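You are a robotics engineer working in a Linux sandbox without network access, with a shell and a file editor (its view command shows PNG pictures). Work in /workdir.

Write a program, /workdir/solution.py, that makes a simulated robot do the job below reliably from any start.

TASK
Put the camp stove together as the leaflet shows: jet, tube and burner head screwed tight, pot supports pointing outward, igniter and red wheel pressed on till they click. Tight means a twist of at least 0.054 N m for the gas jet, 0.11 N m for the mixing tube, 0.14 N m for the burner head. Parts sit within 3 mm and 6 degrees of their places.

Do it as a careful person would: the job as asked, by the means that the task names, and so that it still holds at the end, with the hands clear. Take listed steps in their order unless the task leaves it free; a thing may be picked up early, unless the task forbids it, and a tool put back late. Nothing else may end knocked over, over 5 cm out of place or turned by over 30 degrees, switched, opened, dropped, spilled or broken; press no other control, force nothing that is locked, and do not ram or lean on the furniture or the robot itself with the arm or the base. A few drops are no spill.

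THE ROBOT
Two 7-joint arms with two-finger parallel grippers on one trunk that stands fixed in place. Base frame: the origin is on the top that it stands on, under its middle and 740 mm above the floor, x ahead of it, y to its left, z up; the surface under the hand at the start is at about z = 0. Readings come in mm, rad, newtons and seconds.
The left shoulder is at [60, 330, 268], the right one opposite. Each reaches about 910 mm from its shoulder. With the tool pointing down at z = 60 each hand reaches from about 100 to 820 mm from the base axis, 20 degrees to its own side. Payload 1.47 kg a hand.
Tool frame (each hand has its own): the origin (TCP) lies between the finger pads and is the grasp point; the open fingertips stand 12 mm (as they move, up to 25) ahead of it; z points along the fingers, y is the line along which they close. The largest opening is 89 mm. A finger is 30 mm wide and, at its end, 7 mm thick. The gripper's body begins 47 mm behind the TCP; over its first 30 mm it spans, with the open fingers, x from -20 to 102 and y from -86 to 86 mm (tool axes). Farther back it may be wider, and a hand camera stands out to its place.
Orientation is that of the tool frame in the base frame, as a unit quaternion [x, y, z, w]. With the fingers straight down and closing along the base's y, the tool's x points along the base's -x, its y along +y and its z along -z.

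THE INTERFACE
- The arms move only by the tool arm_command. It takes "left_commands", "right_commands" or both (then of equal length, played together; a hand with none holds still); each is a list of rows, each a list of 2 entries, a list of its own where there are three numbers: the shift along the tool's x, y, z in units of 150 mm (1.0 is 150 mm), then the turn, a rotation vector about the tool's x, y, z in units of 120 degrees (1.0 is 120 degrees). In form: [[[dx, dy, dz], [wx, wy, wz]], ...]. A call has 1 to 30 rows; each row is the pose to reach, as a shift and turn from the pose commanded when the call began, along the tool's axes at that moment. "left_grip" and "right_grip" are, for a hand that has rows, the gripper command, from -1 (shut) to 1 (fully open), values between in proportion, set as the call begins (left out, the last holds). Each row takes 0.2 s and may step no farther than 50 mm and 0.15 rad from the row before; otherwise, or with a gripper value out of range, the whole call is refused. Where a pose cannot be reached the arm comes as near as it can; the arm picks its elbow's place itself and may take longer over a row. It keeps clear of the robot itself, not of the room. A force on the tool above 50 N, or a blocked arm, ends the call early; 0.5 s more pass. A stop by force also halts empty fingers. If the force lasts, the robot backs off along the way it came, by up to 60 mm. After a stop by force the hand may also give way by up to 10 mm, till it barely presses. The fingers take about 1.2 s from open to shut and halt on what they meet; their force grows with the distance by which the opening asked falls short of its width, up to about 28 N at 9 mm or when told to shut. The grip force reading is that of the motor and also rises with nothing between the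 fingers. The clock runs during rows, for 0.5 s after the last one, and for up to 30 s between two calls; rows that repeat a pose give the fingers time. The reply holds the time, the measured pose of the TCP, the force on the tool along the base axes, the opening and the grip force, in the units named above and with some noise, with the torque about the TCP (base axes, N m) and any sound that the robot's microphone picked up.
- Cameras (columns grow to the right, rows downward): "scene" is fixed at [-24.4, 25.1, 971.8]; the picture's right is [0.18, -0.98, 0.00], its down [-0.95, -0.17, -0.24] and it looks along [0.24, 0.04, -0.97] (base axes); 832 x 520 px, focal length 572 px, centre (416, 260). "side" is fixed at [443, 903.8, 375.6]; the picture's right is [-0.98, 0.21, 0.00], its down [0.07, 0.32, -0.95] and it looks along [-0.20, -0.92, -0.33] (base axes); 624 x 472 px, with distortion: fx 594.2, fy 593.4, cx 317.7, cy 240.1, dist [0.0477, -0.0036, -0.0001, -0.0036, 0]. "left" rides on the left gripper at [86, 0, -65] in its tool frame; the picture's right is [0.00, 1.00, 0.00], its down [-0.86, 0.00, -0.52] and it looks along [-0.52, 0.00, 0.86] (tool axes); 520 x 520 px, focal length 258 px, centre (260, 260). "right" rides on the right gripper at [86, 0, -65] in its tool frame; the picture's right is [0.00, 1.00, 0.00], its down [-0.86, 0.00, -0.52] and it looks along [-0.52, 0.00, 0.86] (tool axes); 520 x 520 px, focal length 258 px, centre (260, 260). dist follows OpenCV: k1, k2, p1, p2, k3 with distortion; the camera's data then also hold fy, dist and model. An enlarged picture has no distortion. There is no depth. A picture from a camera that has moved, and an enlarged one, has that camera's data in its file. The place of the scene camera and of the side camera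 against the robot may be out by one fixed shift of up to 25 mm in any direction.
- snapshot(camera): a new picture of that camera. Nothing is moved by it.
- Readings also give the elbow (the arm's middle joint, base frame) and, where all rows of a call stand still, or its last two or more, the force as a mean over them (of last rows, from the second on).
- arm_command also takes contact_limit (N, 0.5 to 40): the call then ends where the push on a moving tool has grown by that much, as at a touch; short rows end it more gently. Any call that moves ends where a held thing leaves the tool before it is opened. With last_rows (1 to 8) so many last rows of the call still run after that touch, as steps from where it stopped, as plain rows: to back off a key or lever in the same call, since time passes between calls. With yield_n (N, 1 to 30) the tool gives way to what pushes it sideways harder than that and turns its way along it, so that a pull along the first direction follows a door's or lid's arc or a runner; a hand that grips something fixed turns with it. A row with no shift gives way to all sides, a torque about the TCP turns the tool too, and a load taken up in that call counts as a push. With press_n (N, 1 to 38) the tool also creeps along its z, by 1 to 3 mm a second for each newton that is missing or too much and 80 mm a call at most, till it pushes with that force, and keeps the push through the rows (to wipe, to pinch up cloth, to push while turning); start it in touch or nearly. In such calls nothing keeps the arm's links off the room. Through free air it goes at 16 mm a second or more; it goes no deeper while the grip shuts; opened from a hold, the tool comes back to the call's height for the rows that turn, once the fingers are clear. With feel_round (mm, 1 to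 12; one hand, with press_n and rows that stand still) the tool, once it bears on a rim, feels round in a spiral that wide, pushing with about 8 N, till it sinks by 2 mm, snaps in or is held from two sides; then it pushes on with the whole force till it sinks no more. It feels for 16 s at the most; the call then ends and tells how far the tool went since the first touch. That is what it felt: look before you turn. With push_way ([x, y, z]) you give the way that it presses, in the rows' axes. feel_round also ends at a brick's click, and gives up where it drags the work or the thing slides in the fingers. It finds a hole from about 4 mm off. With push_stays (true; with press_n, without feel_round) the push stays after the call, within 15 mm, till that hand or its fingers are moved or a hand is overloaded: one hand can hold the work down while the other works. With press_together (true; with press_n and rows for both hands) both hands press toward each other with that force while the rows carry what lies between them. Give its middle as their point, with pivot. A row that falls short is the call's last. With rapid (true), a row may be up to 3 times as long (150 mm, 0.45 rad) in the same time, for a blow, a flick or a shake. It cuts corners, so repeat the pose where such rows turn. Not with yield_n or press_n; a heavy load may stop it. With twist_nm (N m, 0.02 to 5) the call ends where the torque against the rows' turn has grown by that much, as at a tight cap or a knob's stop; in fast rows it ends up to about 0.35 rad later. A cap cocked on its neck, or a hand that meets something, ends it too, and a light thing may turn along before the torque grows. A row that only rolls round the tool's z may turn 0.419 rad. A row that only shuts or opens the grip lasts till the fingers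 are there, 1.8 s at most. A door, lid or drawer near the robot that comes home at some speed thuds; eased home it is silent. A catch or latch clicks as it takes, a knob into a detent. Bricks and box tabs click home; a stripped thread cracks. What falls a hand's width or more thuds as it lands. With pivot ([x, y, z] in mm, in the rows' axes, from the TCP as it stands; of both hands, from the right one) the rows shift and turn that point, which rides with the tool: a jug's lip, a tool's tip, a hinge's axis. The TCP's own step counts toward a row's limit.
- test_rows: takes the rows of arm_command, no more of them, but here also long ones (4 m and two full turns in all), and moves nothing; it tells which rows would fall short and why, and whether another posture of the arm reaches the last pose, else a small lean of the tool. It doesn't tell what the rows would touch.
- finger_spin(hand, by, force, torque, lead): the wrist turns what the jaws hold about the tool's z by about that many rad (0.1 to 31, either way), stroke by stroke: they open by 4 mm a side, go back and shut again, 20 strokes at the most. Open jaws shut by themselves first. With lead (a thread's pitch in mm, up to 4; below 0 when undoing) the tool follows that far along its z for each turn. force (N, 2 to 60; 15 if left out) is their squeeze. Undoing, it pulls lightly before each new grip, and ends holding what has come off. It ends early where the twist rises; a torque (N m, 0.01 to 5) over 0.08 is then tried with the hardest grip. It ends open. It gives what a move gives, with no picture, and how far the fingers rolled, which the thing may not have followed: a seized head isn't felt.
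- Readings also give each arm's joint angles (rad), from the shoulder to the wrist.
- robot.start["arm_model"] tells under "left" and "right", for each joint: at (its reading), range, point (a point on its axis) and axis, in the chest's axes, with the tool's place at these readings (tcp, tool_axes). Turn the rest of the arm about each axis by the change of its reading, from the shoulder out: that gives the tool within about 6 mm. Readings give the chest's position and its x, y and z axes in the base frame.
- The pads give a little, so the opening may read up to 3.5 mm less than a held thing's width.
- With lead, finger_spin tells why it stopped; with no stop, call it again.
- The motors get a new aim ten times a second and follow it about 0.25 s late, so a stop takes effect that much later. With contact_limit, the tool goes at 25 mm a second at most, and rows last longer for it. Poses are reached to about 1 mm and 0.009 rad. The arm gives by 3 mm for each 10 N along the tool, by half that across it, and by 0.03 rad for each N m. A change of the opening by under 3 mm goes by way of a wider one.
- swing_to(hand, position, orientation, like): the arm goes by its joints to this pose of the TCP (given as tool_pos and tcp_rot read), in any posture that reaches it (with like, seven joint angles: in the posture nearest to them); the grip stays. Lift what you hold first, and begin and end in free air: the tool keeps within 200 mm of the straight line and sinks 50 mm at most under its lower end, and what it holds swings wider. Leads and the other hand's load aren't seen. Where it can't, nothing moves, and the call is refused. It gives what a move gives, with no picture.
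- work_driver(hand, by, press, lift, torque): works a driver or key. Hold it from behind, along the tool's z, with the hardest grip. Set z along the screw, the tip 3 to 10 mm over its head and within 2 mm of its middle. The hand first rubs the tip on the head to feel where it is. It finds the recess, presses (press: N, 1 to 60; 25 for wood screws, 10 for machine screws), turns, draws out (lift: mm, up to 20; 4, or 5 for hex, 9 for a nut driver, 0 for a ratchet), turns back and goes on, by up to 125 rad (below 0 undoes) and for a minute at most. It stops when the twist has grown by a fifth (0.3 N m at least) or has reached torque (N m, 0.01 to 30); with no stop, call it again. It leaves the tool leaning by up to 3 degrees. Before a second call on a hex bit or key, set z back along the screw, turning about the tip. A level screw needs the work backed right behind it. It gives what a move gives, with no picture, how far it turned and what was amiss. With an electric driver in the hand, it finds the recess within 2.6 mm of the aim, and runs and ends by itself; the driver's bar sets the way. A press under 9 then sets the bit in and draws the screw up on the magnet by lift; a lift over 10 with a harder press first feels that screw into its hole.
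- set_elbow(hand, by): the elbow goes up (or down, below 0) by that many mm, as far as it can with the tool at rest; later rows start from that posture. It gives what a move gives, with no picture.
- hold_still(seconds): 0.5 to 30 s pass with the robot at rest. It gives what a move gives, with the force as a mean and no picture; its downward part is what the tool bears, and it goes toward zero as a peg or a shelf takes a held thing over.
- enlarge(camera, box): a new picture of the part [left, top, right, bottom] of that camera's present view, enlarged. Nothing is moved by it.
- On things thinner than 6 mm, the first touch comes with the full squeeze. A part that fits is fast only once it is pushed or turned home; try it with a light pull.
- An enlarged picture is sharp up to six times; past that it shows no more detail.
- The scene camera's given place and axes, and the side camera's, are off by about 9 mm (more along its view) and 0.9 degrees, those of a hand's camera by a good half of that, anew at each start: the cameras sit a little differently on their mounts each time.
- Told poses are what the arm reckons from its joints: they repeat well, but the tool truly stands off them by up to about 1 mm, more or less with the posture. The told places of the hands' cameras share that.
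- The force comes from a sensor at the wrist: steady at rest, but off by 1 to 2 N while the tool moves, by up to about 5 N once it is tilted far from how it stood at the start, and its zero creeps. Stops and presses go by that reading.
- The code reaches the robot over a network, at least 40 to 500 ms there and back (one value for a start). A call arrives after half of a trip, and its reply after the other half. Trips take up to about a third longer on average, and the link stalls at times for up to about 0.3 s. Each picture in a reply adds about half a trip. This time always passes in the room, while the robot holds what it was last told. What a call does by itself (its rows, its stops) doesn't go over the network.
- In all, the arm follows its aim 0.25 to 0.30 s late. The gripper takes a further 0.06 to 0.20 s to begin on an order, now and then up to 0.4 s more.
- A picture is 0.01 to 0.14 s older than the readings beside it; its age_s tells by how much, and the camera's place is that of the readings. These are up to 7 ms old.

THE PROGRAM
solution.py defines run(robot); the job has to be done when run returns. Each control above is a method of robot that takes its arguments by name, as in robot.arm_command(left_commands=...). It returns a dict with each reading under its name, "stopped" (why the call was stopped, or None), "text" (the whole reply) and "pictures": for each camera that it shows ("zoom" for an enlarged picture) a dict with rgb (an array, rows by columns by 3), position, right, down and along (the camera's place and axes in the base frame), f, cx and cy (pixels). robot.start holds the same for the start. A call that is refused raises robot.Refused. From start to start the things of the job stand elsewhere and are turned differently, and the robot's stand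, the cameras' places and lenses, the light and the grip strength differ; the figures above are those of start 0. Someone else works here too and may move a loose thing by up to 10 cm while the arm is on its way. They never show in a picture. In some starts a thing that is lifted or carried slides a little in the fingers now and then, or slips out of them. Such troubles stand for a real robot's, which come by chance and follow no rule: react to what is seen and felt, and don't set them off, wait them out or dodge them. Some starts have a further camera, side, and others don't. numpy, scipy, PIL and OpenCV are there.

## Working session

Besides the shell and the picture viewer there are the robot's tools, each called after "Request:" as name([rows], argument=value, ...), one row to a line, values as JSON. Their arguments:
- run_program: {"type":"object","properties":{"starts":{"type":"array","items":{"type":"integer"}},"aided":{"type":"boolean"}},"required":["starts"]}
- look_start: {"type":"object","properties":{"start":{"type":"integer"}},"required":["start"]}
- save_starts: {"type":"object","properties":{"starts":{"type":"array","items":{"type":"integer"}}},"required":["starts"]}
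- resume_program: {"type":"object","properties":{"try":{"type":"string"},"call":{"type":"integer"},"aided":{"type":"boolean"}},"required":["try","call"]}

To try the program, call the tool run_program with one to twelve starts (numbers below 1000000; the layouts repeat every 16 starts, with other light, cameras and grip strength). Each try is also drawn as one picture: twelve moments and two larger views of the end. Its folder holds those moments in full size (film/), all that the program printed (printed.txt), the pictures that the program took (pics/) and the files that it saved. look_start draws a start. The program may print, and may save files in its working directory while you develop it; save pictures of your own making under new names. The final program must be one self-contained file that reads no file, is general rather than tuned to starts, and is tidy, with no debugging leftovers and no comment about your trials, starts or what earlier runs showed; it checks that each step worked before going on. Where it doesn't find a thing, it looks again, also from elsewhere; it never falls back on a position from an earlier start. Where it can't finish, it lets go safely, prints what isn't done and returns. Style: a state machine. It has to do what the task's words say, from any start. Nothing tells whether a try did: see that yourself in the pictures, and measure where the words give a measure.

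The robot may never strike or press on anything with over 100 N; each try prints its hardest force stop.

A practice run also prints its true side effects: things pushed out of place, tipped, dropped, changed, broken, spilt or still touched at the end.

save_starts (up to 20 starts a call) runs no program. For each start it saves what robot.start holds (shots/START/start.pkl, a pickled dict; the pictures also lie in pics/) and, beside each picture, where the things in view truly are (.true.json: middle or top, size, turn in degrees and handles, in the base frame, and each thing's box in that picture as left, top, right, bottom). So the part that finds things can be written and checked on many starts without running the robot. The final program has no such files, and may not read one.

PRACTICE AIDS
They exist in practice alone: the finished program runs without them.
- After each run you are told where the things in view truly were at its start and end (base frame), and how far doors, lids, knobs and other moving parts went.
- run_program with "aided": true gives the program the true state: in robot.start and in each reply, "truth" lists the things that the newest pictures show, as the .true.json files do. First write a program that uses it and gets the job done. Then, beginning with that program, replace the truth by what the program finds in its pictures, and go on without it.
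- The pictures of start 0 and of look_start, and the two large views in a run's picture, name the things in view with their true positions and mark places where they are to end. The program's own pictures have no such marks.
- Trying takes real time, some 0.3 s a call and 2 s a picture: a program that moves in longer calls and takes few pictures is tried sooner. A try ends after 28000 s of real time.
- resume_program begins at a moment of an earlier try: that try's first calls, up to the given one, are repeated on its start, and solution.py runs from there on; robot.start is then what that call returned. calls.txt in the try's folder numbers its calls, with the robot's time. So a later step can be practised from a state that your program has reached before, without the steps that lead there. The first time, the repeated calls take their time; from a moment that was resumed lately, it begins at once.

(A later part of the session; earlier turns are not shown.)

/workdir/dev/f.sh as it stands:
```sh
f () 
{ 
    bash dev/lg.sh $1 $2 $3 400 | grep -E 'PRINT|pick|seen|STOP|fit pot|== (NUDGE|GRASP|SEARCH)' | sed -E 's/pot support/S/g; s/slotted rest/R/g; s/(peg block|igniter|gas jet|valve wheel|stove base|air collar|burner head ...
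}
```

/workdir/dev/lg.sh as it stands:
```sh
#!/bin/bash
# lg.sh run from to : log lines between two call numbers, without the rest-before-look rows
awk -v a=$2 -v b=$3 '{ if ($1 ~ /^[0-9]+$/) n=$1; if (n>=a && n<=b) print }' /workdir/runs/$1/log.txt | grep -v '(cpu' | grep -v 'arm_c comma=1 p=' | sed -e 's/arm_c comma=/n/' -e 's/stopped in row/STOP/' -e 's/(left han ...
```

```bash
cd /workdir && bash dev/lg.sh 031_start2007 432 480 210; ls runs/031_start2007 | tail -30 | tr '\n' ' '
```

```text
 432 t=750 l n3 conta=8 p=[258.3 -128.7 107.7] yaw=87 tilt=1.7 F=[0.5 0.4 0.3] Tz=0.000 w=23.5 j7=155 j3=1 
 433 t=752 l n1 grip=-1.0 p=[258.3 -128.4 107.2] yaw=88 tilt=1.7 F=[0.4 0.5 -0.1] Tz=0.010 w=3.3 j7=155 j3=1 
 434 t=754 l n5 p=[258.3 -128.6 137.2] yaw=88 tilt=1.7 F=[0.3 0.2 -0.3] Tz=0.000 w=3.3 j7=155 j3=1 
== CARRY pot support effort=5
 435 t=755 l n3 p=[257.2 -128.4 252.9] yaw=88 tilt=1.7 F=[0.5 0. -0.7] Tz=0.000 w=3.3 j7=155 j3=2 
 436 t=759 l swing p=[246.7 104.4 278.4] yaw=-18 tilt=0.6 F=[0.6 -0.3 0. ] Tz=0.000 w=0.0 j7=33 j3=0 stopped the held thing left the tool; the commanded pose is now the measured ['heard: thud']
PRINT carry: the pot support has left the fingers
== RECOVER pot support effort=6
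 437 t=760 l n1 grip=-0.82 p=[247.2 104. 278.3] yaw=-18 tilt=0.6 F=[0.5 0.1 -0.1] Tz=0.000 w=7.9 j7=33 j3=0 
 439 t=763 l n1 grip=1.0 p=[247.2 104. 278.2] yaw=-18 tilt=0.6 F=[0.5 0.1 -0.2] Tz=0.000 w=88.9 j7=33 j3=0 
 [441] seen: stove base [259.4 116.7] ERR=[0.5 0.3 1. ]; peg block [341.4 -37.3] ERR=[1.4 0.7 -0.5]; valve wheel [174.6 -14.2] ERR=[0.6 -1.2 -0.2]; pot support [237. 6.7] ERR=[-13.3 14.7 7.8] | missing: []
== STUDY pot support effort=7
 442 t=776 l swing p=[206.5 41.7 200.5] yaw=47 tilt=0.3 F=[0.6 0.7 0.2] Tz=0.000 w=88.9 j7=109 j3=3 
 443 t=778 l n1 grip=1.0 p=[206.6 41.9 200.5] yaw=47 tilt=0.3 F=[0.3 0.4 0. ] Tz=0.000 w=88.9 j7=109 j3=3 
 446 t=781 l n5 p=[206.6 41.6 199.9] yaw=-63 tilt=0.3 F=[0.3 0.5 -0.2] Tz=0.000 w=88.9 j7=8 j3=-16 
 449 t=785 l n5 p=[206.1 41.7 199.6] yaw=-173 tilt=0.2 F=[0.1 -0.3 -0.1] Tz=0.010 w=88.9 j7=-91 j3=-36 
 [453] fit stove base q=0.86 p=[257.9 118. 0.1] yaw=-9.0 tilt=0.1 moved=[-1.5 1.3 0.1] ERR=[-1. 1.6 1.3]
 [453] fit pot STUDY q=0.90 mid=[220.4 26.8 4.5] pitch=6 ny=0.97 ERR=[0.4 -0.2 -0.5]
== AIM pot support effort=8
 pick pot support left cost=8.0 p=[247.3 10.2 23.3] r=371 roll=19 lean=15 push=[]
 454 t=802 l swing p=[244.5 3.2 180. ] yaw=-40 tilt=15.4 F=[0. 0. 0.3] Tz=0.010 w=88.9 j7=31 j3=-0 
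 455 t=803 l n3 grip=-0.37 p=[244.8 3.3 50.1] yaw=-40 tilt=15.3 F=[0.3 0.7 0.4] Tz=0.020 w=27.5 j7=36 j3=0 
== GRASP pot support effort=9
 457 t=806 l n2 conta=5 p=[247.1 8.2 30.2] yaw=-40 tilt=15.2 F=[-0.2 0.4 1.2] Tz=0.010 w=27.5 j7=37 j3=-0 STOP 2 touch
PRINT grasp: the fingers met something on the way to the pot support
== RECOVER pot support effort=10
 458 t=808 l n9 p=[246.5 8.4 200. ] yaw=-40 tilt=15.1 F=[0.1 -0.1 0.2] Tz=0.010 w=27.5 j7=30 j3=2 
== NEXT pot support effort=11
== APPROACH pot support effort=12
== STUDY pot support effort=13
 459 t=812 l swing p=[290.7 393.4 480.3] yaw=-75 tilt=0.1 F=[-0.1 -0.2 0.3] Tz=0.010 w=27.5 j7=-91 j3=1 
 460 t=814 r swing p=[220.5 26.5 179.6] yaw=176 tilt=0.2 F=[0. 0. 0.3] Tz=0.000 w=88.9 j7=-110 j3=1 
 461 t=815 r n1 grip=1.0 p=[220.3 26.9 140.2] yaw=176 tilt=0.1 F=[-0.1 -0.4 0. ] Tz=0.010 w=88.9 j7=-110 j3=1 
 464 t=818 r n5 p=[220.7 26.5 139.6] yaw=66 tilt=0.1 F=[-0.3 0.1 -0.1] Tz=0.000 w=88.9 j7=-1 j3=11 
 467 t=822 r n5 p=[220.2 27.2 139.8] yaw=-45 tilt=0.1 F=[0.3 0.2 0. ] Tz=0.010 w=88.9 j7=107 j3=21 
 [471] fit slotted rest q=0.91 p=[283.2 -131. 0. ] yaw=-92.9 tilt=0.0 moved=[1.4 0.1 0. ] ERR=[1.2 1. -0.2]
 [473] fit stove base q=0.84 p=[258.7 117.1 -0.1] yaw=-9.1 tilt=0.1 moved=[0.8 -0.9 -0.1] ERR=[-0.2 0.7 1.2]
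 [473] fit pot STUDY q=0.81 mid=[220.6 26.6 4.5] pitch=5 ny=0.97 ERR=[0.6 -0.4 -0.5]
== AIM pot support effort=14
 pick pot support right cost=5.9 p=[247.3 10. 23.5] r=388 roll=-102 lean=15 push=[]
 475 t=840 r swing p=[244.4 3.1 179.8] yaw=-40 tilt=15.1 F=[0.4 0. -0.1] Tz=0.030 w=88.9 j7=97 j3=-0 
 476 t=842 r n3 grip=-0.37 p=[245. 3. 50.6] yaw=-40 tilt=15.2 F=[0.2 0.1 -0.1] Tz=0.030 w=27.9 j7=88 j3=-1 
== GRASP pot support effort=15
 478 t=845 r n2 conta=5 p=[246.4 8.2 30.3] yaw=-40 tilt=14.9 F=[-0.3 -1.3 2.6] Tz=0.010 w=27.9 j7=81 j3=2 STOP 2 touch
PRINT grasp: the fingers met something on the way to the pot support
== RECOVER pot support effort=16
 479 t=847 r n9 p=[246.2 7.1 199.2] yaw=-40 tilt=15.2 F=[-0.1 -0.1 0.2] Tz=0.020 w=27.9 j7=98 j3=1 
== NEXT pot support effort=17
== APPROACH pot support effort=18
== STUDY pot support effort=19
 480 t=853 r swing p=[208.3 -0.8 179.9] yaw=-164 tilt=0.1 F=[0.1 0.2 0.1] Tz=0.010 w=27.9 j7=-129 j3=-2 
ov_441_table.jpg ov_453_base.jpg ov_453_study.jpg ov_471_rest.jpg ov_473_base.jpg ov_473_study.jpg ov_491_rest.jpg ov_493_base.jpg ov_493_study.jpg ov_511_rest.jpg ov_513_base.jpg ov_513_study.jpg ov_532_rest.jpg ov_534_base.jpg ov_534_study.jpg ov_551_rest.jpg ov_553_base.jpg ov_553_study.jpg ov_571_rest.jpg ov_573_base.jpg ov_573_study.jpg ov_591_rest.jpg ov_593_base.jpg ov_593_study.jpg ov_611_rest.jpg ov_613_base.jpg ov_613_study.jpg pics printed.txt solution.py 
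```

```bash
cd /workdir && python3 dev/mont.py /tmp/m1.png 2 s=0.9 runs/031_start2007/ov_441_table.jpg runs/031_start2007/ov_473_study.jpg runs/031_start2007/ov_513_study.jpg runs/031_start2007/ov_573_study.jpg; source dev/f.sh; f 031_start2007 480 622 | cut -c1-200 | head -70; cat src/b_things.py | sed -n 1,127p
```

```text
 [493] fit pot STUDY q=0.77 mid=[220.3 27. 4.6] pitch=5 ny=0.97 ERR=[0.3 -0. -0.4]
 pick S right cost=17.9 p=[251.3 6.3 24.9] r=387 roll=-101 lean=22 push=[]
== GRASP S effort=21
 498 t=883 r n2 conta=5 p=[251.2 2.1 32.1] yaw=-36 tilt=22.4 F=[-0.8 -0.9 2.3] Tz=0.020 w=27.9 j7=32 j3=0 STOP 2 touch
PRINT grasp: the fingers met something on the way to the S
 [513] fit pot STUDY q=0.80 mid=[220.1 27. 4.7] pitch=5 ny=0.96 ERR=[0.1 0. -0.3]
 pick S right cost=21.2 p=[248.3 8.4 25.4] r=387 roll=-102 lean=16 push=[]
== GRASP S effort=27
 518 t=924 r n3 conta=5 p=[246.6 7.8 30.7] yaw=-43 tilt=15.7 F=[-0.9 -1. 2.5] Tz=0.020 w=27.9 j7=147 j3=6 STOP 3 touch
PRINT grasp: the fingers met something on the way to the S
 [534] fit pot STUDY q=0.84 mid=[220.5 27.2 4.3] pitch=5 ny=0.96 ERR=[0.5 0.2 -0.7]
 pick S left cost=19.6 p=[251.4 6.5 24.9] r=376 roll=19 lean=22 push=[]
== GRASP S effort=33
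 538 t=968 l n2 conta=5 p=[251.6 2.9 32.3] yaw=-36 tilt=22.3 F=[0.5 0. 1.4] Tz=0.050 w=27.9 j7=28 j3=-6 STOP 2 touch
PRINT grasp: the fingers met something on the way to the S
 [553] fit pot STUDY q=0.93 mid=[221. 27.1 4.5] pitch=5 ny=0.96 ERR=[1. 0.1 -0.5]
 pick S left cost=21.5 p=[249.1 8.3 25.1] r=373 roll=19 lean=16 push=[]
== GRASP S effort=39
 558 t=1007 l n3 conta=5 p=[247.2 7.5 30.6] yaw=-43 tilt=16.2 F=[-0.2 0.3 1.8] Tz=0.010 w=28.4 j7=52 j3=1 STOP 3 touch
PRINT grasp: the fingers met something on the way to the S
 [573] fit pot STUDY q=0.84 mid=[221.2 27.1 5.3] pitch=6 ny=0.96 ERR=[1.2 0.1 0.3]
 pick S left cost=47.9 p=[248.1 10.6 24.2] r=371 roll=19 lean=15 push=[]
== GRASP S effort=45
 577 t=1044 l n2 conta=5 p=[247.7 8.8 30. ] yaw=-39 tilt=14.8 F=[0.2 0. 1.1] Tz=0.040 w=28.4 j7=37 j3=1 STOP 2 touch
PRINT grasp: the fingers met something on the way to the S
 [593] fit pot STUDY q=0.75 mid=[219.8 27.2 4.5] pitch=5 ny=0.96 ERR=[-0.2 0.2 -0.5]
 pick S right cost=46.3 p=[246.2 10.1 23.7] r=388 roll=-102 lean=17 push=[]
== GRASP S effort=51
 598 t=1084 r n2 conta=5 p=[246.2 7.8 30.8] yaw=-40 tilt=16.7 F=[-1. -1.6 3.7] Tz=0.030 w=28.8 j7=75 j3=4 STOP 2 touch
PRINT grasp: the fingers met something on the way to the S
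 [613] fit pot STUDY q=0.84 mid=[220.1 27.4 3.7] pitch=5 ny=0.96 ERR=[0.1 0.4 -1.3]
 pick S right cost=53.2 p=[265.7 -5.6 20.3] r=384 roll=81 lean=17 push=[]
== GRASP S effort=57
 618 t=1126 r n2 conta=5 p=[265.1 -9.3 30.7] yaw=140 tilt=16.4 F=[-1. -1.6 4. ] Tz=-0.010 w=28.4 j7=-119 j3=-1 STOP 2 touch
PRINT grasp: the fingers met something on the way to the S
PRINT Not done: S, valve wheel
# ---------------------------------------------------------------- what the things look like and where they go

@dataclass(eq=False)
class Kind:
    name: str
    solids: list
    colour: tuple = ()      # log red/green, log green/blue and log green, each less the table's
    slack: tuple = ()       # how far the colour may stray
    patch: tuple = ()       # inner radius, outer radius and height of the ring that shows the colour
    border: float = 0.0     # the radius from which the bare table shows
    length: float = 0.0     # half the length over which an oblong thing's patch is drawn out along its y
    period: float = 0.0     # the turn after which it looks the same; 0 for a round thing
    width: float = 0.0      # where it is gripped: the width, and the fingertips' height over its bottom
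    hold: float = 0.0
    hold_x: float = 0.0
    seats: tuple = ()       # where it ends, in the stove's frame
    entry: float = 0.0      # the height in that frame at which its bottom meets its counterpart
    twist: float = 0.0      # the twist to which it is screwed
    clicks: bool = False
    tilts: tuple = ()       # the tilts, in degrees, at which it can come to rest after a fall
    spins: tuple = (30,) * 4    # and its turn about its own axis at each of them

    @cached_property
    def cloud(self):
        extent = np.ptp(surface_of(self.solids, 50), axis=0).max()
        return surface_of(self.solids, np.clip(extent / 30, 3, 14))

    @cached_property
    def height(self):
        return self.cloud[:, 2].max()

    @cached_property
    def middle(self):
        return (self.cloud.min(0) + self.cloud.max(0)) / 2

    @cached_property
    def size(self):
        return np.ptp(self.cloud, axis=0).max()

    def resting(self, pose):
        """The pose raised or lowered till the thing touches the table."""
        return pose.moved(-UP * pose(self.cloud)[:, 2].min())

    def stances(self, spot, tilt, spin):
        """Its poses on the table, with its middle over a spot, at this tilt and in all directions."""
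        gap = min(12 * DEG, 8 / self.size)
        poses = [Pose.turn(z=yaw) @ Pose.turn(y=tilt * DEG) @ Pose.turn(z=spin * DEG)
                 for yaw in np.arange(0, math.tau if tilt % 180 else max(self.period, gap) - 1e-6, gap)]
        return [self.resting(pose.moved(spot - pose(self.middle))) for pose in poses]

    def turns(self, gap):
        """Its differently looking turns about the upright."""
        return [Pose.turn(z=a) for a in np.arange(0, max(self.period, gap) - 1e-6, gap)]


SUPPORT_RIM = [(-7, 0), (7, 0), (7, 66), (36, 82), (36, 91.3), (-17, 91.3), (-17, 82), (-7, 72.5)]


def support_solids():
    teeth = [(36 - 2.65 * k, 92 - 1.4 * (k % 2)) for k in range(21)]
    rim = SUPPORT_RIM[:4] + teeth + SUPPORT_RIM[6:]
    lines = [((a[0], y, a[1]), (b[0], y, b[1])) for y in (-1.5, 1.5) for a, b in ring_of(rim)]
    lines += [((x, -1.5, z), (x, 1.5, z)) for x, z in rim]
    return [plate([(-7, 0), (7, 0), (7, 80), (-7, 80)], 3, lines),
            plate([(7, 66), (36, 82), (36, 90.6), (-17, 90.6), (-17, 82), (-7, 72.5)], 3, [])]


SOCKETS = tuple(Pose.turn(z=(45 + 90 * k) * DEG) @ Pose((55, 0, 12)) for k in range(4))
SLOTS = tuple(Pose((-9.5, 48 * (k - 1.5), 10)) for k in range(4))
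STEM_WIDTH, HEAD_WIDTH = 14, 53
LEAN_IN_SLOT = Pose.turn(y=1.9 * DEG)
SIDE_LEANS = [Pose.turn(x=a * DEG) for a in (0, -1.5, 1.5, -3, 3, -4.5, 4.5)]

BASE = Kind("stove base", [
    Lathe([(0, 2.5), (74.87, 2.5), (74.87, 8.8), (71.95, 12), (0, 12)]),
    Lathe([(20, 12), (20, 14), (10.95, 14), (10.95, 25), (9.95, 26), (3.5, 26), (3.5, 33.3), (2.95, 34), (0, 34)],
          smooth=(0, 5, 6)),
    Lathe([(8.95, 12), (8.95, 15), (4, 15), (4, 28), (3, 29), (0, 29)], at=(-46, 0)),
    Lathe([(4, 21), (4, 32), (3, 33), (0, 33)], at=(92, 0)),
    box(70.4, 105.4, -11.7, 11.7, 2.6, 21),
    *(box(-11.5, 11.5, -6.1, 6.1, 0, 20, socket) for socket in SOCKETS),
    *(box(-1, 1, -1, 1, 0, 1, socket, ring_of(rectangle(-9, 9, -3.5, 3.5, 20))) for socket in SOCKETS)],
    (0.48, 0.22, -0.4), (0.32, 0.55, 0.8), (30, 68, 12), 86, period=math.tau)
REST = Kind("slotted rest", [box(-36.8, 36.8, -94.3, 94.3, 0, 9.8),
                             *(box(-12, 12, -6.8, 6.8, 0, 17.7, slot) for slot in SLOTS)],
            (0.18, 0.05, -0.8), (0.15, 0.2, 0.5), (0, 32, 10), 46, length=58, period=math.tau)
PEG_BLOCK = Kind("peg block", [box(-22.5, 22.5, -22.5, 22.5, 0, 9), Lathe([(3, 9), (3, 21), (0, 21)])],
                 (0.18, 0.05, -0.65), (0.15, 0.2, 0.5), (6, 20, 9), 32, period=90 * DEG)
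BOARD = [(-210, -96.5, 0), (210, -96.5, 0), (210, 55, 265), (-210, 55, 265)]
LEAFLET = Kind("leaflet", [Block(*([(x, -96.5, 0), (x, 96.5, 0), (x, 55, 265)] for x in (-210, 210)),
                                 lines=ring_of(BOARD))],
               (-0.11, -0.22, 0.2), (0.08, 0.12, 0.45), period=math.tau)

JET = Kind("gas jet", [Block(hexagon(8, 0), hexagon(8, 12)), Block(hexagon(5, 12), hexagon(3, 16))],
           (0.13, 0.65, -0.4), (0.15, 0.5, 0.9), (0, 6.5, 10), 12, period=60 * DEG,
           width=13.9, hold=3, seats=(Pose((0, 0, 26)),), entry=34, twist=0.10, tilts=(0, 90, 137))
TUBE = Kind("mixing tube", [Lathe([(0, 0), (14.5, 0), (14.5, 44), (13.5, 45), (10, 45), (10, 56), (9, 57), (6.85, 57),
                                   (6.85, 1)], smooth=(8,))],
            (-0.09, -0.17, -0.3), (0.1, 0.15, 1.0), (0, 13, 50), 20,
            width=29, hold=20, seats=(Pose((0, 0, 14)),), entry=42, twist=0.19, tilts=(0, 90, 180))
COLLAR = Kind("air collar", [Lathe([(15.25, 0), (19.5, 0), (19.5, 16), (18.9, 16.6), (16.2, 16.6), (15.25, 15.6),
                                    (15.25, 0)], smooth=(2, 6))],
              (-0.58, -0.69, -0.7), (0.45, 0.3, 1.0), (15, 19, 14), 25,
              width=39, hold=5, seats=(Pose((0, 0, 14)),), entry=71, tilts=(0, 90))
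GUARD = Kind("wind guard", [Lathe([(10.5, 0), (14, 0), (27.9, 4.4), (28.9, 13.4), (27.3, 13.4), (26, 5.6), (10.5, 2.4),
                                   (10.5, 0)], smooth=(1, 7))],
             (-0.13, -0.23, -0.2), (0.1, 0.15, 1.0), (13, 27, 7), 33,
             width=57.5, hold=2.5, seats=(Pose((0, 0, 59)),), entry=71, tilts=(0, 180))
HEAD = Kind("burner head", [Lathe([(0, 11), (10.3, 11), (10.3, 0), (13.9, 0), (13.9, 14), (20, 14), (20, 26),
                                   (15, 28.6), (8, 30.4), (0, 31)], smooth=(1, 7, 8))],
            (0.12, 0.4, -0.4), (0.12, 0.25, 0.8), (0, 18, 25), 27,
            width=40, hold=14.5, seats=(Pose((0, 0, 61)),), entry=71, twist=0.24, tilts=(0, 67, 90, 180))
IGNITER = Kind("igniter", [Lathe([(0, 0), (9, 0), (9, 36), (7, 39), (3, 39), (3, 60), (0.7, 60), (0.7, 67), (0, 67)],
                                 smooth=(2, 6))],
               (-0.09, -0.18, -1.5), (0.2, 0.25, 0.8), (0, 8, 20), 16,
               width=18, hold=19, seats=(Pose((-46, 0, 15)),), entry=29, clicks=True, tilts=(0, 90))
SUPPORT = Kind("pot support", support_solids(), (-0.12, -0.26, 0.0), (0.1, 0.16, 1.2), period=math.tau,
               width=3, hold=73, hold_x=5, seats=SOCKETS, entry=32, tilts=(90, 90, 70.5, 83), spins=(90, -90, 0, 180))
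WHEEL = Kind("valve wheel", [Lathe([(0, 11), (4.5, 11), (4.5, 0), (14.85, 0), (14.85, 15.1), (13.05, 17.5), (0, 17.5)],
                                   smooth=(1,))],
             (1.0, -0.09, -0.9), (0.5, 0.2, 0.8), (0, 13, 15), 20,
             width=29.7, hold=3, seats=(Pose((92, 0, 22.3)),), entry=33, clicks=True, tilts=(0, 90, 180))

FLAT_KINDS = (BASE, REST, PEG_BLOCK)     # a dropped part may lie on their first solid
ORDER = (JET, TUBE, COLLAR, GUARD, HEAD, IGNITER, SUPPORT, SUPPORT, SUPPORT, SUPPORT, WHEEL)
```

View /tmp/m1.png

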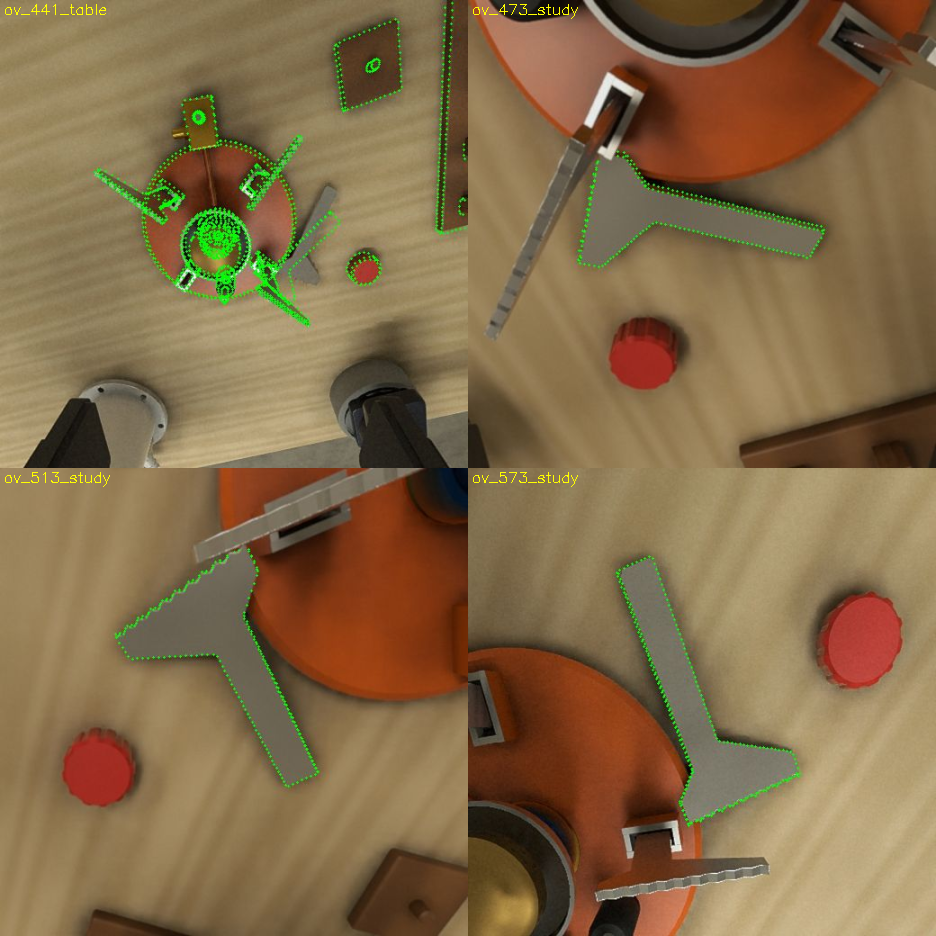

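```bash
cd /workdir && bash dev/lg.sh 031_start2010 54 203 230 | grep -v "^ [0-9]* t=.* n1 grip" | cut -c1-175 | grep -v "^== NEXT" | head -170; ls runs/031_start2010/ov* | tr '\n' ' ' | sed 's#runs/031_start2010/##g'
```

```text
 55 t=116 r n2 p=[493.4 73.2 200.5] yaw=-165 tilt=0.2 F=[0.2 0. 0.2] Tz=0.010 w=88.8 j7=-151 j3=5 
 56 t=118 r n4 grip=-0.33 p=[493.8 73.6 61.6] yaw=-165 tilt=0.0 F=[0.3 0. 0.3] Tz=0.000 w=29.7 j7=-150 j3=4 
 pick gas jet right cost=76.6 p=[497.1 97.7 37.6] r=612 roll=121 lean=0 push=[-11.2 -42.6 0. ]
== AIM gas jet effort=10
 pick gas jet right cost=76.6 p=[497.1 97.7 37.6] r=612 roll=121 lean=0 push=[-11.2 -42.6 0. ]
 59 t=127 r n3 p=[493. 73.2 180.2] yaw=-165 tilt=0.0 F=[-0.3 0.2 0.1] Tz=0.000 w=29.7 j7=-150 j3=6 
 60 t=128 r swing p=[497.2 97.6 180.2] yaw=165 tilt=0.1 F=[-0.2 0.3 0.2] Tz=0.000 w=29.7 j7=-120 j3=2 
 61 t=130 r n3 grip=-0.91 p=[497.1 98.1 76.6] yaw=166 tilt=0.1 F=[0. 0.5 -0.1] Tz=0.000 w=2.8 j7=-120 j3=3 
 pick gas jet right cost=41.6 p=[492.8 75.4 28.8] r=593 roll=153 lean=10 push=[]
== AIM gas jet effort=11
 pick gas jet right cost=41.6 p=[492.8 75.4 28.8] r=593 roll=153 lean=10 push=[]
 64 t=135 r n3 p=[497. 97. 180.3] yaw=165 tilt=0.2 F=[0.1 0.4 -0.5] Tz=-0.010 w=2.8 j7=-120 j3=5 
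 65 t=137 r swing p=[486.3 74.1 179.7] yaw=-164 tilt=10.1 F=[0.4 0.3 0. ] Tz=-0.010 w=2.8 j7=-147 j3=3 
 66 t=138 r n3 grip=-0.37 p=[487.3 74.2 65.5] yaw=-164 tilt=10.0 F=[0.3 0.2 -0.1] Tz=0.000 w=28.1 j7=-143 j3=3 
 pick gas jet right cost=80.6 p=[493.5 44. 23.2] r=573 roll=137 lean=0 push=[1.5 44. 0. ]
== AIM gas jet effort=12
 pick gas jet right cost=80.6 p=[493.5 44. 23.2] r=573 roll=137 lean=0 push=[1.5 44. 0. ]
 69 t=150 r n3 p=[485.9 73.5 179.5] yaw=-164 tilt=9.8 F=[-0.2 -0.1 -0.5] Tz=-0.010 w=28.1 j7=-146 j3=3 
 70 t=152 r swing p=[493.8 43.7 179.8] yaw=178 tilt=0.1 F=[0.2 -0.1 -0.1] Tz=0.010 w=28.1 j7=-137 j3=2 
 71 t=153 r n3 grip=-0.91 p=[493.8 43.5 65.1] yaw=178 tilt=0.1 F=[0.1 0. 0.2] Tz=-0.010 w=3.9 j7=-137 j3=0 
 pick gas jet right cost=77.3 p=[489.2 44.7 34.6] r=570 roll=136 lean=0 push=[2.1 43.9 0. ]
== NUDGE gas jet effort=13
 75 t=160 r n3 conta=5 p=[488.9 44.3 34.2] yaw=177 tilt=0.1 F=[0.1 0.2 0.2] Tz=0.010 w=3.9 j7=-136 j3=1 
 76 t=163 r n9 conta=5 p=[491.5 88.2 35. ] yaw=177 tilt=0.1 F=[-0.1 0.2 0.1] Tz=0.000 w=3.9 j7=-133 j3=-0 
== RECOVER gas jet effort=14
 78 t=167 r n9 p=[490.8 84.5 199.3] yaw=177 tilt=0.1 F=[-0.1 0.2 -0.1] Tz=0.010 w=3.9 j7=-133 j3=2 
 [81] seen: peg block [340.7 -37.4] ERR=[0.7 0.6 -0.5]; wind guard [372.6 215.7] ERR=[0.6 -0.3 -0.3]; gas jet [497.2 103.3] ERR=[2.4 1.5 -0.4] | missing: []
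== APPROACH gas jet effort=16
 pick gas jet right cost=81.3 p=[505.2 74.4 23.2] r=601 roll=149 lean=0 push=[-8.9 43.1 0. ]
 82 t=177 r n2 grip=1.0 p=[505.7 74.3 199.9] yaw=-168 tilt=0.2 F=[0. 0.3 0.2] Tz=0.010 w=88.8 j7=-148 j3=4 
 [84] seen: gas jet [497.8 101.8] ERR=[2.1 1.8 -0.3] | missing: []
== AIM gas jet effort=17
 pick gas jet right cost=82.9 p=[498.6 79.1 29.1] r=600 roll=150 lean=0 push=[-9.7 42.9 0. ]
 86 t=186 r n3 grip=-0.91 p=[498.7 79.2 65.3] yaw=-167 tilt=0.3 F=[0. 0.3 0.1] Tz=0.010 w=4.8 j7=-148 j3=3 
 pick gas jet right cost=81.3 p=[499.8 73.5 23.2] r=597 roll=138 lean=0 push=[-0.2 44. 0. ]
== NUDGE gas jet effort=18
 89 t=192 r n2 p=[500.2 72.7 49.3] yaw=-180 tilt=0.2 F=[0. 0.3 -0.1] Tz=0.010 w=4.8 j7=-138 j3=-1 
 90 t=193 r n2 p=[499.6 74.6 49.4] yaw=-180 tilt=0.1 F=[0.2 0.2 -0.1] Tz=0.010 w=4.8 j7=-138 j3=-1 
 91 t=195 r n2 p=[500. 72.8 49.1] yaw=-180 tilt=0.1 F=[0.2 0.2 -0.2] Tz=0.010 w=4.8 j7=-138 j3=-1 
 92 t=197 r n3 conta=5 p=[500.5 73.5 26.1] yaw=-180 tilt=0.0 F=[0.5 0.3 0.7] Tz=0.010 w=4.8 j7=-138 j3=-0 STOP 3 touch
 94 t=201 r n9 conta=5 p=[498.5 117.4 26.8] yaw=-180 tilt=0.2 F=[0.2 0.2 0. ] Tz=0.010 w=4.8 j7=-135 j3=1 
== RECOVER gas jet effort=19
 96 t=205 r n9 p=[499.5 113. 198.8] yaw=-180 tilt=0.2 F=[0.2 0.2 -0.1] Tz=0.020 w=4.8 j7=-135 j3=0 
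 [99] seen: wind guard [373. 216.] ERR=[1. -0. -0.3]; gas jet [496.7 139.4] ERR=[2. 2.6 -0.3] | missing: []
== APPROACH gas jet effort=21
 pick gas jet right cost=80.8 p=[513. 167.7 23.2] r=673 roll=107 lean=0 push=[-19. -39.7 0. ]
 100 t=214 r n4 grip=1.0 p=[513.1 167.3 200.3] yaw=154 tilt=0.2 F=[0.3 0.2 0.2] Tz=0.010 w=88.3 j7=-108 j3=-3 
 [102] seen: gas jet [504.1 142.8] ERR=[0.6 -0.3 -0.2] | missing: []
== AIM gas jet effort=22
 pick gas jet right cost=46.0 p=[492.9 135.1 30.7] r=635 roll=168 lean=35 push=[]
 103 t=220 r n10 p=[478. 124.5 200.6] yaw=-145 tilt=35.0 F=[0.6 0.2 0.1] Tz=0.020 w=88.3 j7=-143 j3=-1 
 104 t=222 r n4 grip=-0.37 p=[478.6 124.8 57. ] yaw=-146 tilt=34.9 F=[0.4 0.2 0.1] Tz=0.030 w=28.1 j7=-124 j3=-22 
== APPROACH gas jet effort=24
 pick gas jet left cost=46.5 p=[491.7 134.2 26.7] r=474 roll=-121 lean=0 push=[]
 107 t=226 r n3 p=[477.2 124.7 179.6] yaw=-146 tilt=34.9 F=[0.5 0.2 -0.3] Tz=0.020 w=28.1 j7=-139 j3=-1 
 108 t=229 r swing p=[299.5 -325.9 480. ] yaw=91 tilt=0.4 F=[0.4 0.1 -0.1] Tz=0.010 w=28.1 j7=-90 j3=-0 
 109 t=231 l swing p=[491.6 134.3 199.7] yaw=-145 tilt=0.4 F=[0.5 0. 0.1] Tz=0.000 w=88.8 j7=-121 j3=4 
 [112] seen: wind guard [372.5 214.6] ERR=[0.5 -1.4 -0.3]; gas jet [496.1 137.6] ERR=[2. -0.2 -0.3] | missing: []
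== AIM gas jet effort=25
 pick gas jet left cost=78.8 p=[500.7 108.4 23.2] r=493 roll=-150 lean=0 push=[-2.2 43.9 0. ]
 113 t=238 l n5 p=[500.5 108.4 199.8] yaw=-177 tilt=0.2 F=[0.3 0. 0. ] Tz=-0.010 w=88.8 j7=-150 j3=6 
 114 t=240 l n3 grip=-0.91 p=[500.1 108.3 65.1] yaw=-177 tilt=0.2 F=[0.2 -0.1 0. ] Tz=-0.010 w=3.2 j7=-149 j3=3 
== APPROACH gas jet effort=27
 pick gas jet left cost=80.2 p=[499.9 168.7 23.2] r=469 roll=-87 lean=0 push=[-12.9 -42.1 0. ]
 117 t=247 l n3 p=[500.4 108.6 180.3] yaw=-177 tilt=0.2 F=[0.1 0.2 -0.1] Tz=-0.020 w=3.2 j7=-150 j3=4 
 118 t=249 l swing p=[500. 169.1 200.2] yaw=-107 tilt=0.3 F=[0.1 0.1 0. ] Tz=0.000 w=3.2 j7=-87 j3=-1 
 [121] seen: wind guard [372.7 214.2] ERR=[0.7 -1.8 -0.3]; gas jet [497.4 137.4] ERR=[2.2 1.3 -0.2] | missing: []
== AIM gas jet effort=28
 pick gas jet left cost=63.7 p=[496.8 136.8 26.5] r=478 roll=70 lean=0 push=[]
 122 t=258 l swing p=[496.7 136.9 179.6] yaw=46 tilt=0.3 F=[0.2 0.1 0. ] Tz=-0.010 w=88.3 j7=69 j3=-2 
 123 t=260 l n3 grip=-0.37 p=[496.8 136.9 65.5] yaw=46 tilt=0.4 F=[0.4 0. -0.2] Tz=-0.020 w=28.1 j7=69 j3=-1 
 pick gas jet left cost=47.4 p=[497.1 132.5 30.7] r=480 roll=-102 lean=35 push=[]
== AIM gas jet effort=29
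 pick gas jet left cost=47.4 p=[497.1 132.5 30.7] r=480 roll=-102 lean=35 push=[]
 126 t=264 l n3 p=[496.6 136.9 180.2] yaw=46 tilt=0.1 F=[0.1 0. 0.2] Tz=0.010 w=28.1 j7=69 j3=-1 
 127 t=268 l swing p=[485.1 116.8 179.7] yaw=-127 tilt=35.1 F=[0.3 0. -1.1] Tz=0.040 w=28.1 j7=-63 j3=3 
 128 t=270 l n3 grip=-0.37 p=[485.6 116.5 58. ] yaw=-127 tilt=35.1 F=[0.1 0.1 -1. ] Tz=0.010 w=28.1 j7=-49 j3=1 
== APPROACH gas jet effort=31
 pick gas jet left cost=46.6 p=[498. 133.8 28.8] r=480 roll=-102 lean=10 push=[]
 131 t=274 l n4 p=[485.1 117.1 200. ] yaw=-127 tilt=35.0 F=[0.5 0.3 -1.3] Tz=0.030 w=28.1 j7=-65 j3=4 
 132 t=276 l n4 grip=1.0 p=[494.3 128. 200.8] yaw=-126 tilt=10.0 F=[-0.2 -0.3 -0.6] Tz=0.010 w=88.8 j7=-91 j3=-0 
 [134] seen: wind guard [372.8 214.2] ERR=[0.8 -1.8 -0.3]; gas jet [497. 137.3] ERR=[1.6 1.4 -0.3] | missing: []
== AIM gas jet effort=32
 pick gas jet left cost=60.1 p=[502.4 143.4 30.6] r=480 roll=71 lean=0 push=[]
 135 t=282 l swing p=[502.5 143. 179.8] yaw=49 tilt=0.2 F=[0.1 -0.1 -0.1] Tz=-0.010 w=88.8 j7=71 j3=-5 
 136 t=284 l n3 grip=-0.37 p=[502.5 143.9 64.8] yaw=49 tilt=0.3 F=[-0.1 0.2 -0.4] Tz=-0.010 w=28.1 j7=72 j3=1 
 pick gas jet left cost=47.7 p=[497.4 133.5 28.8] r=480 roll=-101 lean=10 push=[]
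== AIM gas jet effort=33
 pick gas jet left cost=47.7 p=[497.4 133.5 28.8] r=480 roll=-101 lean=10 push=[]
 139 t=288 l n3 p=[502.3 143.5 180.8] yaw=49 tilt=0.5 F=[0.2 -0.2 0. ] Tz=0.010 w=28.1 j7=72 j3=1 
 140 t=293 l swing p=[492.9 128.3 180. ] yaw=-126 tilt=10.2 F=[0.1 -0.1 -0.5] Tz=0.000 w=28.1 j7=-89 j3=10 
 141 t=294 l n3 grip=-0.37 p=[494.3 128.3 64.8] yaw=-126 tilt=10.2 F=[0.1 0. -0.5] Tz=0.010 w=28.1 j7=-82 j3=9 
 pick gas jet left cost=40.2 p=[489.9 136.5 26.4] r=471 roll=-131 lean=0 push=[]
== GRASP gas jet effort=34
 144 t=299 l n5 p=[490. 136.8 49.9] yaw=-155 tilt=0.2 F=[0.2 -0.2 0.1] Tz=-0.010 w=28.1 j7=-124 j3=17 
 145 t=300 l n3 conta=5 p=[489.5 136.8 26.5] yaw=-155 tilt=0.1 F=[0.1 0.1 -0.2] Tz=0.000 w=28.1 j7=-122 j3=16 
 147 t=304 l n5 p=[490. 136.6 56.6] yaw=-155 tilt=0.1 F=[0.2 0. -0.4] Tz=0.000 w=16.1 j7=-124 j3=18 
 [149] fit gas jet q=0.75 p=[503.9 142.4 43.7] yaw=-17.0 tilt=137.5 moved=[0.1 -0.7 0.2] ERR=[0.1 -0.9 0.8]
== CARRY gas jet effort=35
 150 t=310 l n6 p=[489.6 136.7 291.4] yaw=-155 tilt=0.0 F=[0.3 0. -0.5] Tz=0.000 w=16.1 j7=-131 j3=20 
 151 t=313 l swing p=[552.1 324.1 291.2] yaw=-100 tilt=70.0 F=[2.7 1.1 2.5] Tz=-0.280 w=16.1 j7=-129 j3=3 
 152 t=315 l n6 p=[551.4 324.3 62.8] yaw=-100 tilt=70.0 F=[2.7 0.9 2.3] Tz=-0.290 w=16.1 j7=-147 j3=1 
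 [154] fit gas jet q=0.78 p=[551. 317.6 44.6] yaw=-40.2 tilt=67.5 moved=[0.2 0.2 0.3] ERR=[1.7 -0.7 0.7]
== LOWER gas jet effort=36
 156 t=320 l n7 conta=5 p=[552.1 324.1 31.3] yaw=-101 tilt=70.0 F=[2.8 1. 2.5] Tz=-0.290 w=16.1 j7=-149 j3=0 
 158 t=323 l n4 conta=4 p=[552. 324.2 25.7] yaw=-101 tilt=70.1 F=[2.7 1.2 2.9] Tz=-0.320 w=16.1 j7=-150 j3=0 STOP 4 touch
 160 t=326 l n3 p=[557.6 360.8 38.7] yaw=-101 tilt=70.0 F=[2.7 0.9 2.3] Tz=-0.300 w=23.9 j7=-149 j3=-1 
== APPROACH gas jet effort=38
 pick gas jet left cost=7.3 p=[548.4 300.6 26.6] r=489 roll=-96 lean=0 push=[]
 161 t=329 l n6 p=[556.4 360. 290.8] yaw=-101 tilt=69.9 F=[2.9 1. 2.4] Tz=-0.330 w=23.9 j7=-129 j3=0 
 162 t=331 l swing p=[548.6 300.6 289.8] yaw=-100 tilt=0.2 F=[0.1 0.1 -0.1] Tz=0.000 w=23.9 j7=-96 j3=3 
 163 t=333 l n2 grip=1.0 p=[548.4 300.4 200.4] yaw=-100 tilt=0.2 F=[0.4 0.2 -0.2] Tz=-0.010 w=88.8 j7=-96 j3=3 
 [165] seen: gas jet [549.9 308.5] ERR=[3.7 -4.1 0.9] | missing: []
== AIM gas jet effort=39
 pick gas jet left cost=73.1 p=[581.4 314. 23.2] r=522 roll=115 lean=0 push=[-40.4 -17.5 0. ]
 166 t=341 l swing p=[581.6 314.2 180.1] yaw=113 tilt=0.1 F=[0.2 0.1 0. ] Tz=0.000 w=88.8 j7=115 j3=-1 
 167 t=343 l n3 grip=-0.91 p=[581.6 314.5 65.7] yaw=113 tilt=0.2 F=[0.3 -0.2 0. ] Tz=0.000 w=4.4 j7=114 j3=-2 
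 pick gas jet left cost=50.8 p=[550.4 305.1 26.5] r=491 roll=-80 lean=0 push=[]
== AIM gas jet effort=40
 pick gas jet left cost=50.8 p=[550.4 305.1 26.5] r=491 roll=-80 lean=0 push=[]
 170 t=347 l n3 p=[581. 314.6 180.6] yaw=113 tilt=0.2 F=[0.1 0.1 -0.1] Tz=0.000 w=4.4 j7=115 j3=-3 
 171 t=352 l swing p=[550.1 305. 180.2] yaw=-83 tilt=0.3 F=[0.3 -0.1 -0.2] Tz=0.000 w=4.4 j7=-79 j3=7 
 172 t=353 l n3 grip=-0.37 p=[550.3 304.8 66.2] yaw=-83 tilt=0.2 F=[0.2 0. 0. ] Tz=-0.010 w=28.3 j7=-80 j3=1 
 pick gas jet left cost=42.5 p=[547.2 320.5 26.6] r=487 roll=105 lean=0 push=[]
== AIM gas jet effort=41
 pick gas jet left cost=42.5 p=[547.2 320.5 26.6] r=487 roll=105 lean=0 push=[]
 175 t=357 l n3 p=[550.1 305.6 180.8] yaw=-83 tilt=0.1 F=[0.4 0. 0.2] Tz=-0.010 w=28.3 j7=-80 j3=1 
 176 t=362 l swing p=[547.1 320.8 180. ] yaw=104 tilt=0.0 F=[0.3 -0.2 -0.1] Tz=0.000 w=28.3 j7=105 j3=-0 
 177 t=363 l n3 grip=-0.37 p=[547.5 320.7 65.5] yaw=104 tilt=0.2 F=[0.4 -0.2 0. ] Tz=0.000 w=28.3 j7=105 j3=-0 
 pick gas jet left cost=63.1 p=[548.3 313.7 30.9] r=489 roll=-71 lean=0 push=[]
== AIM gas jet effort=42
 pick gas jet left cost=63.1 p=[548.3 313.7 30.9] r=489 roll=-71 lean=0 push=[]
 180 t=367 l n3 p=[547.3 320. 180.3] yaw=104 tilt=0.2 F=[0.4 -0.2 0.5] Tz=-0.010 w=28.3 j7=105 j3=-1 
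 181 t=372 l swing p=[548.3 313.8 180.3] yaw=-73 tilt=0.2 F=[0.4 0. -0.1] Tz=0.000 w=28.3 j7=-71 j3=1 
 182 t=373 l n3 grip=-0.37 p=[548.8 313.3 65.4] yaw=-73 tilt=0.1 F=[0.4 -0.1 0.1] Tz=-0.010 w=28.3 j7=-70 j3=1 
== SEARCH gas jet effort=44
 185 t=377 l n3 p=[548. 313.8 180.3] yaw=-73 tilt=0.3 F=[0.6 0.1 -0.1] Tz=0.000 w=28.3 j7=-71 j3=1 
 186 t=379 l swing p=[297.9 301.7 480.2] yaw=-97 tilt=0.5 F=[0.1 0. 0.2] Tz=0.010 w=28.3 j7=-89 j3=-1 
 [187] seen: gas jet [177.1 101.6] ERR=[-369.3 -211.1 0.7] | missing: []
== APPROACH gas jet effort=46
PRINT approach: no grip on the gas jet is within reach
== RECOVER gas jet effort=52
 [191] seen: air collar [383.7 391.1] ERR=[0.7 -0.9 -0.7] | missing: ['gas jet']
== SEARCH gas jet effort=54
 [192] seen: | missing: ['gas jet']
 193 t=394 l swing p=[543.4 459.8 330.3] yaw=15 tilt=0.3 F=[0.3 0.1 -0.2] Tz=0.000 w=88.8 j7=0 j3=-2 
 [196] seen: | missing: ['gas jet']
 197 t=399 l swing p=[330.2 402.1 330.3] yaw=15 tilt=0.2 F=[0.5 0. 0.3] Tz=0.010 w=88.8 j7=1 j3=-0 
 [200] seen: gas jet [187.3 223.8] ERR=[-366.6 -86.5 0.6] | missing: []
== APPROACH gas jet effort=56
PRINT approach: no grip on the gas jet is within reach
 202 t=407 l swing p=[298. 301.2 480. ] yaw=-97 tilt=0.3 F=[0.2 -0.1 0. ] Tz=0.010 w=88.8 j7=-89 j3=-0 
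PRINT Not done: gas jet, mixing tube, air collar, wind guard, burner head, igniter, pot support, pot support, pot support, pot support, valve wheel
ov_003_table.jpg ov_009_base.jpg ov_012_base.jpg ov_015_base.jpg ov_023_base.jpg ov_026_base.jpg ov_029_base.jpg ov_034_table.jpg ov_037_jet.jpg ov_043_jet.jpg ov_050_table.jpg ov_054_table.jpg ov_081_table.jpg ov_084_table.jpg ov_099_table.jpg ov_102_table.jpg ov_112_table.jpg ov_121_table.jpg ov_134_table.jpg ov_149_jet.jpg ov_154_jet.jpg ov_165_table.jpg ov_187_table.jpg ov_191_table.jpg ov_192_table.jpg ov_196_table.jpg ov_200_table.jpg 
```

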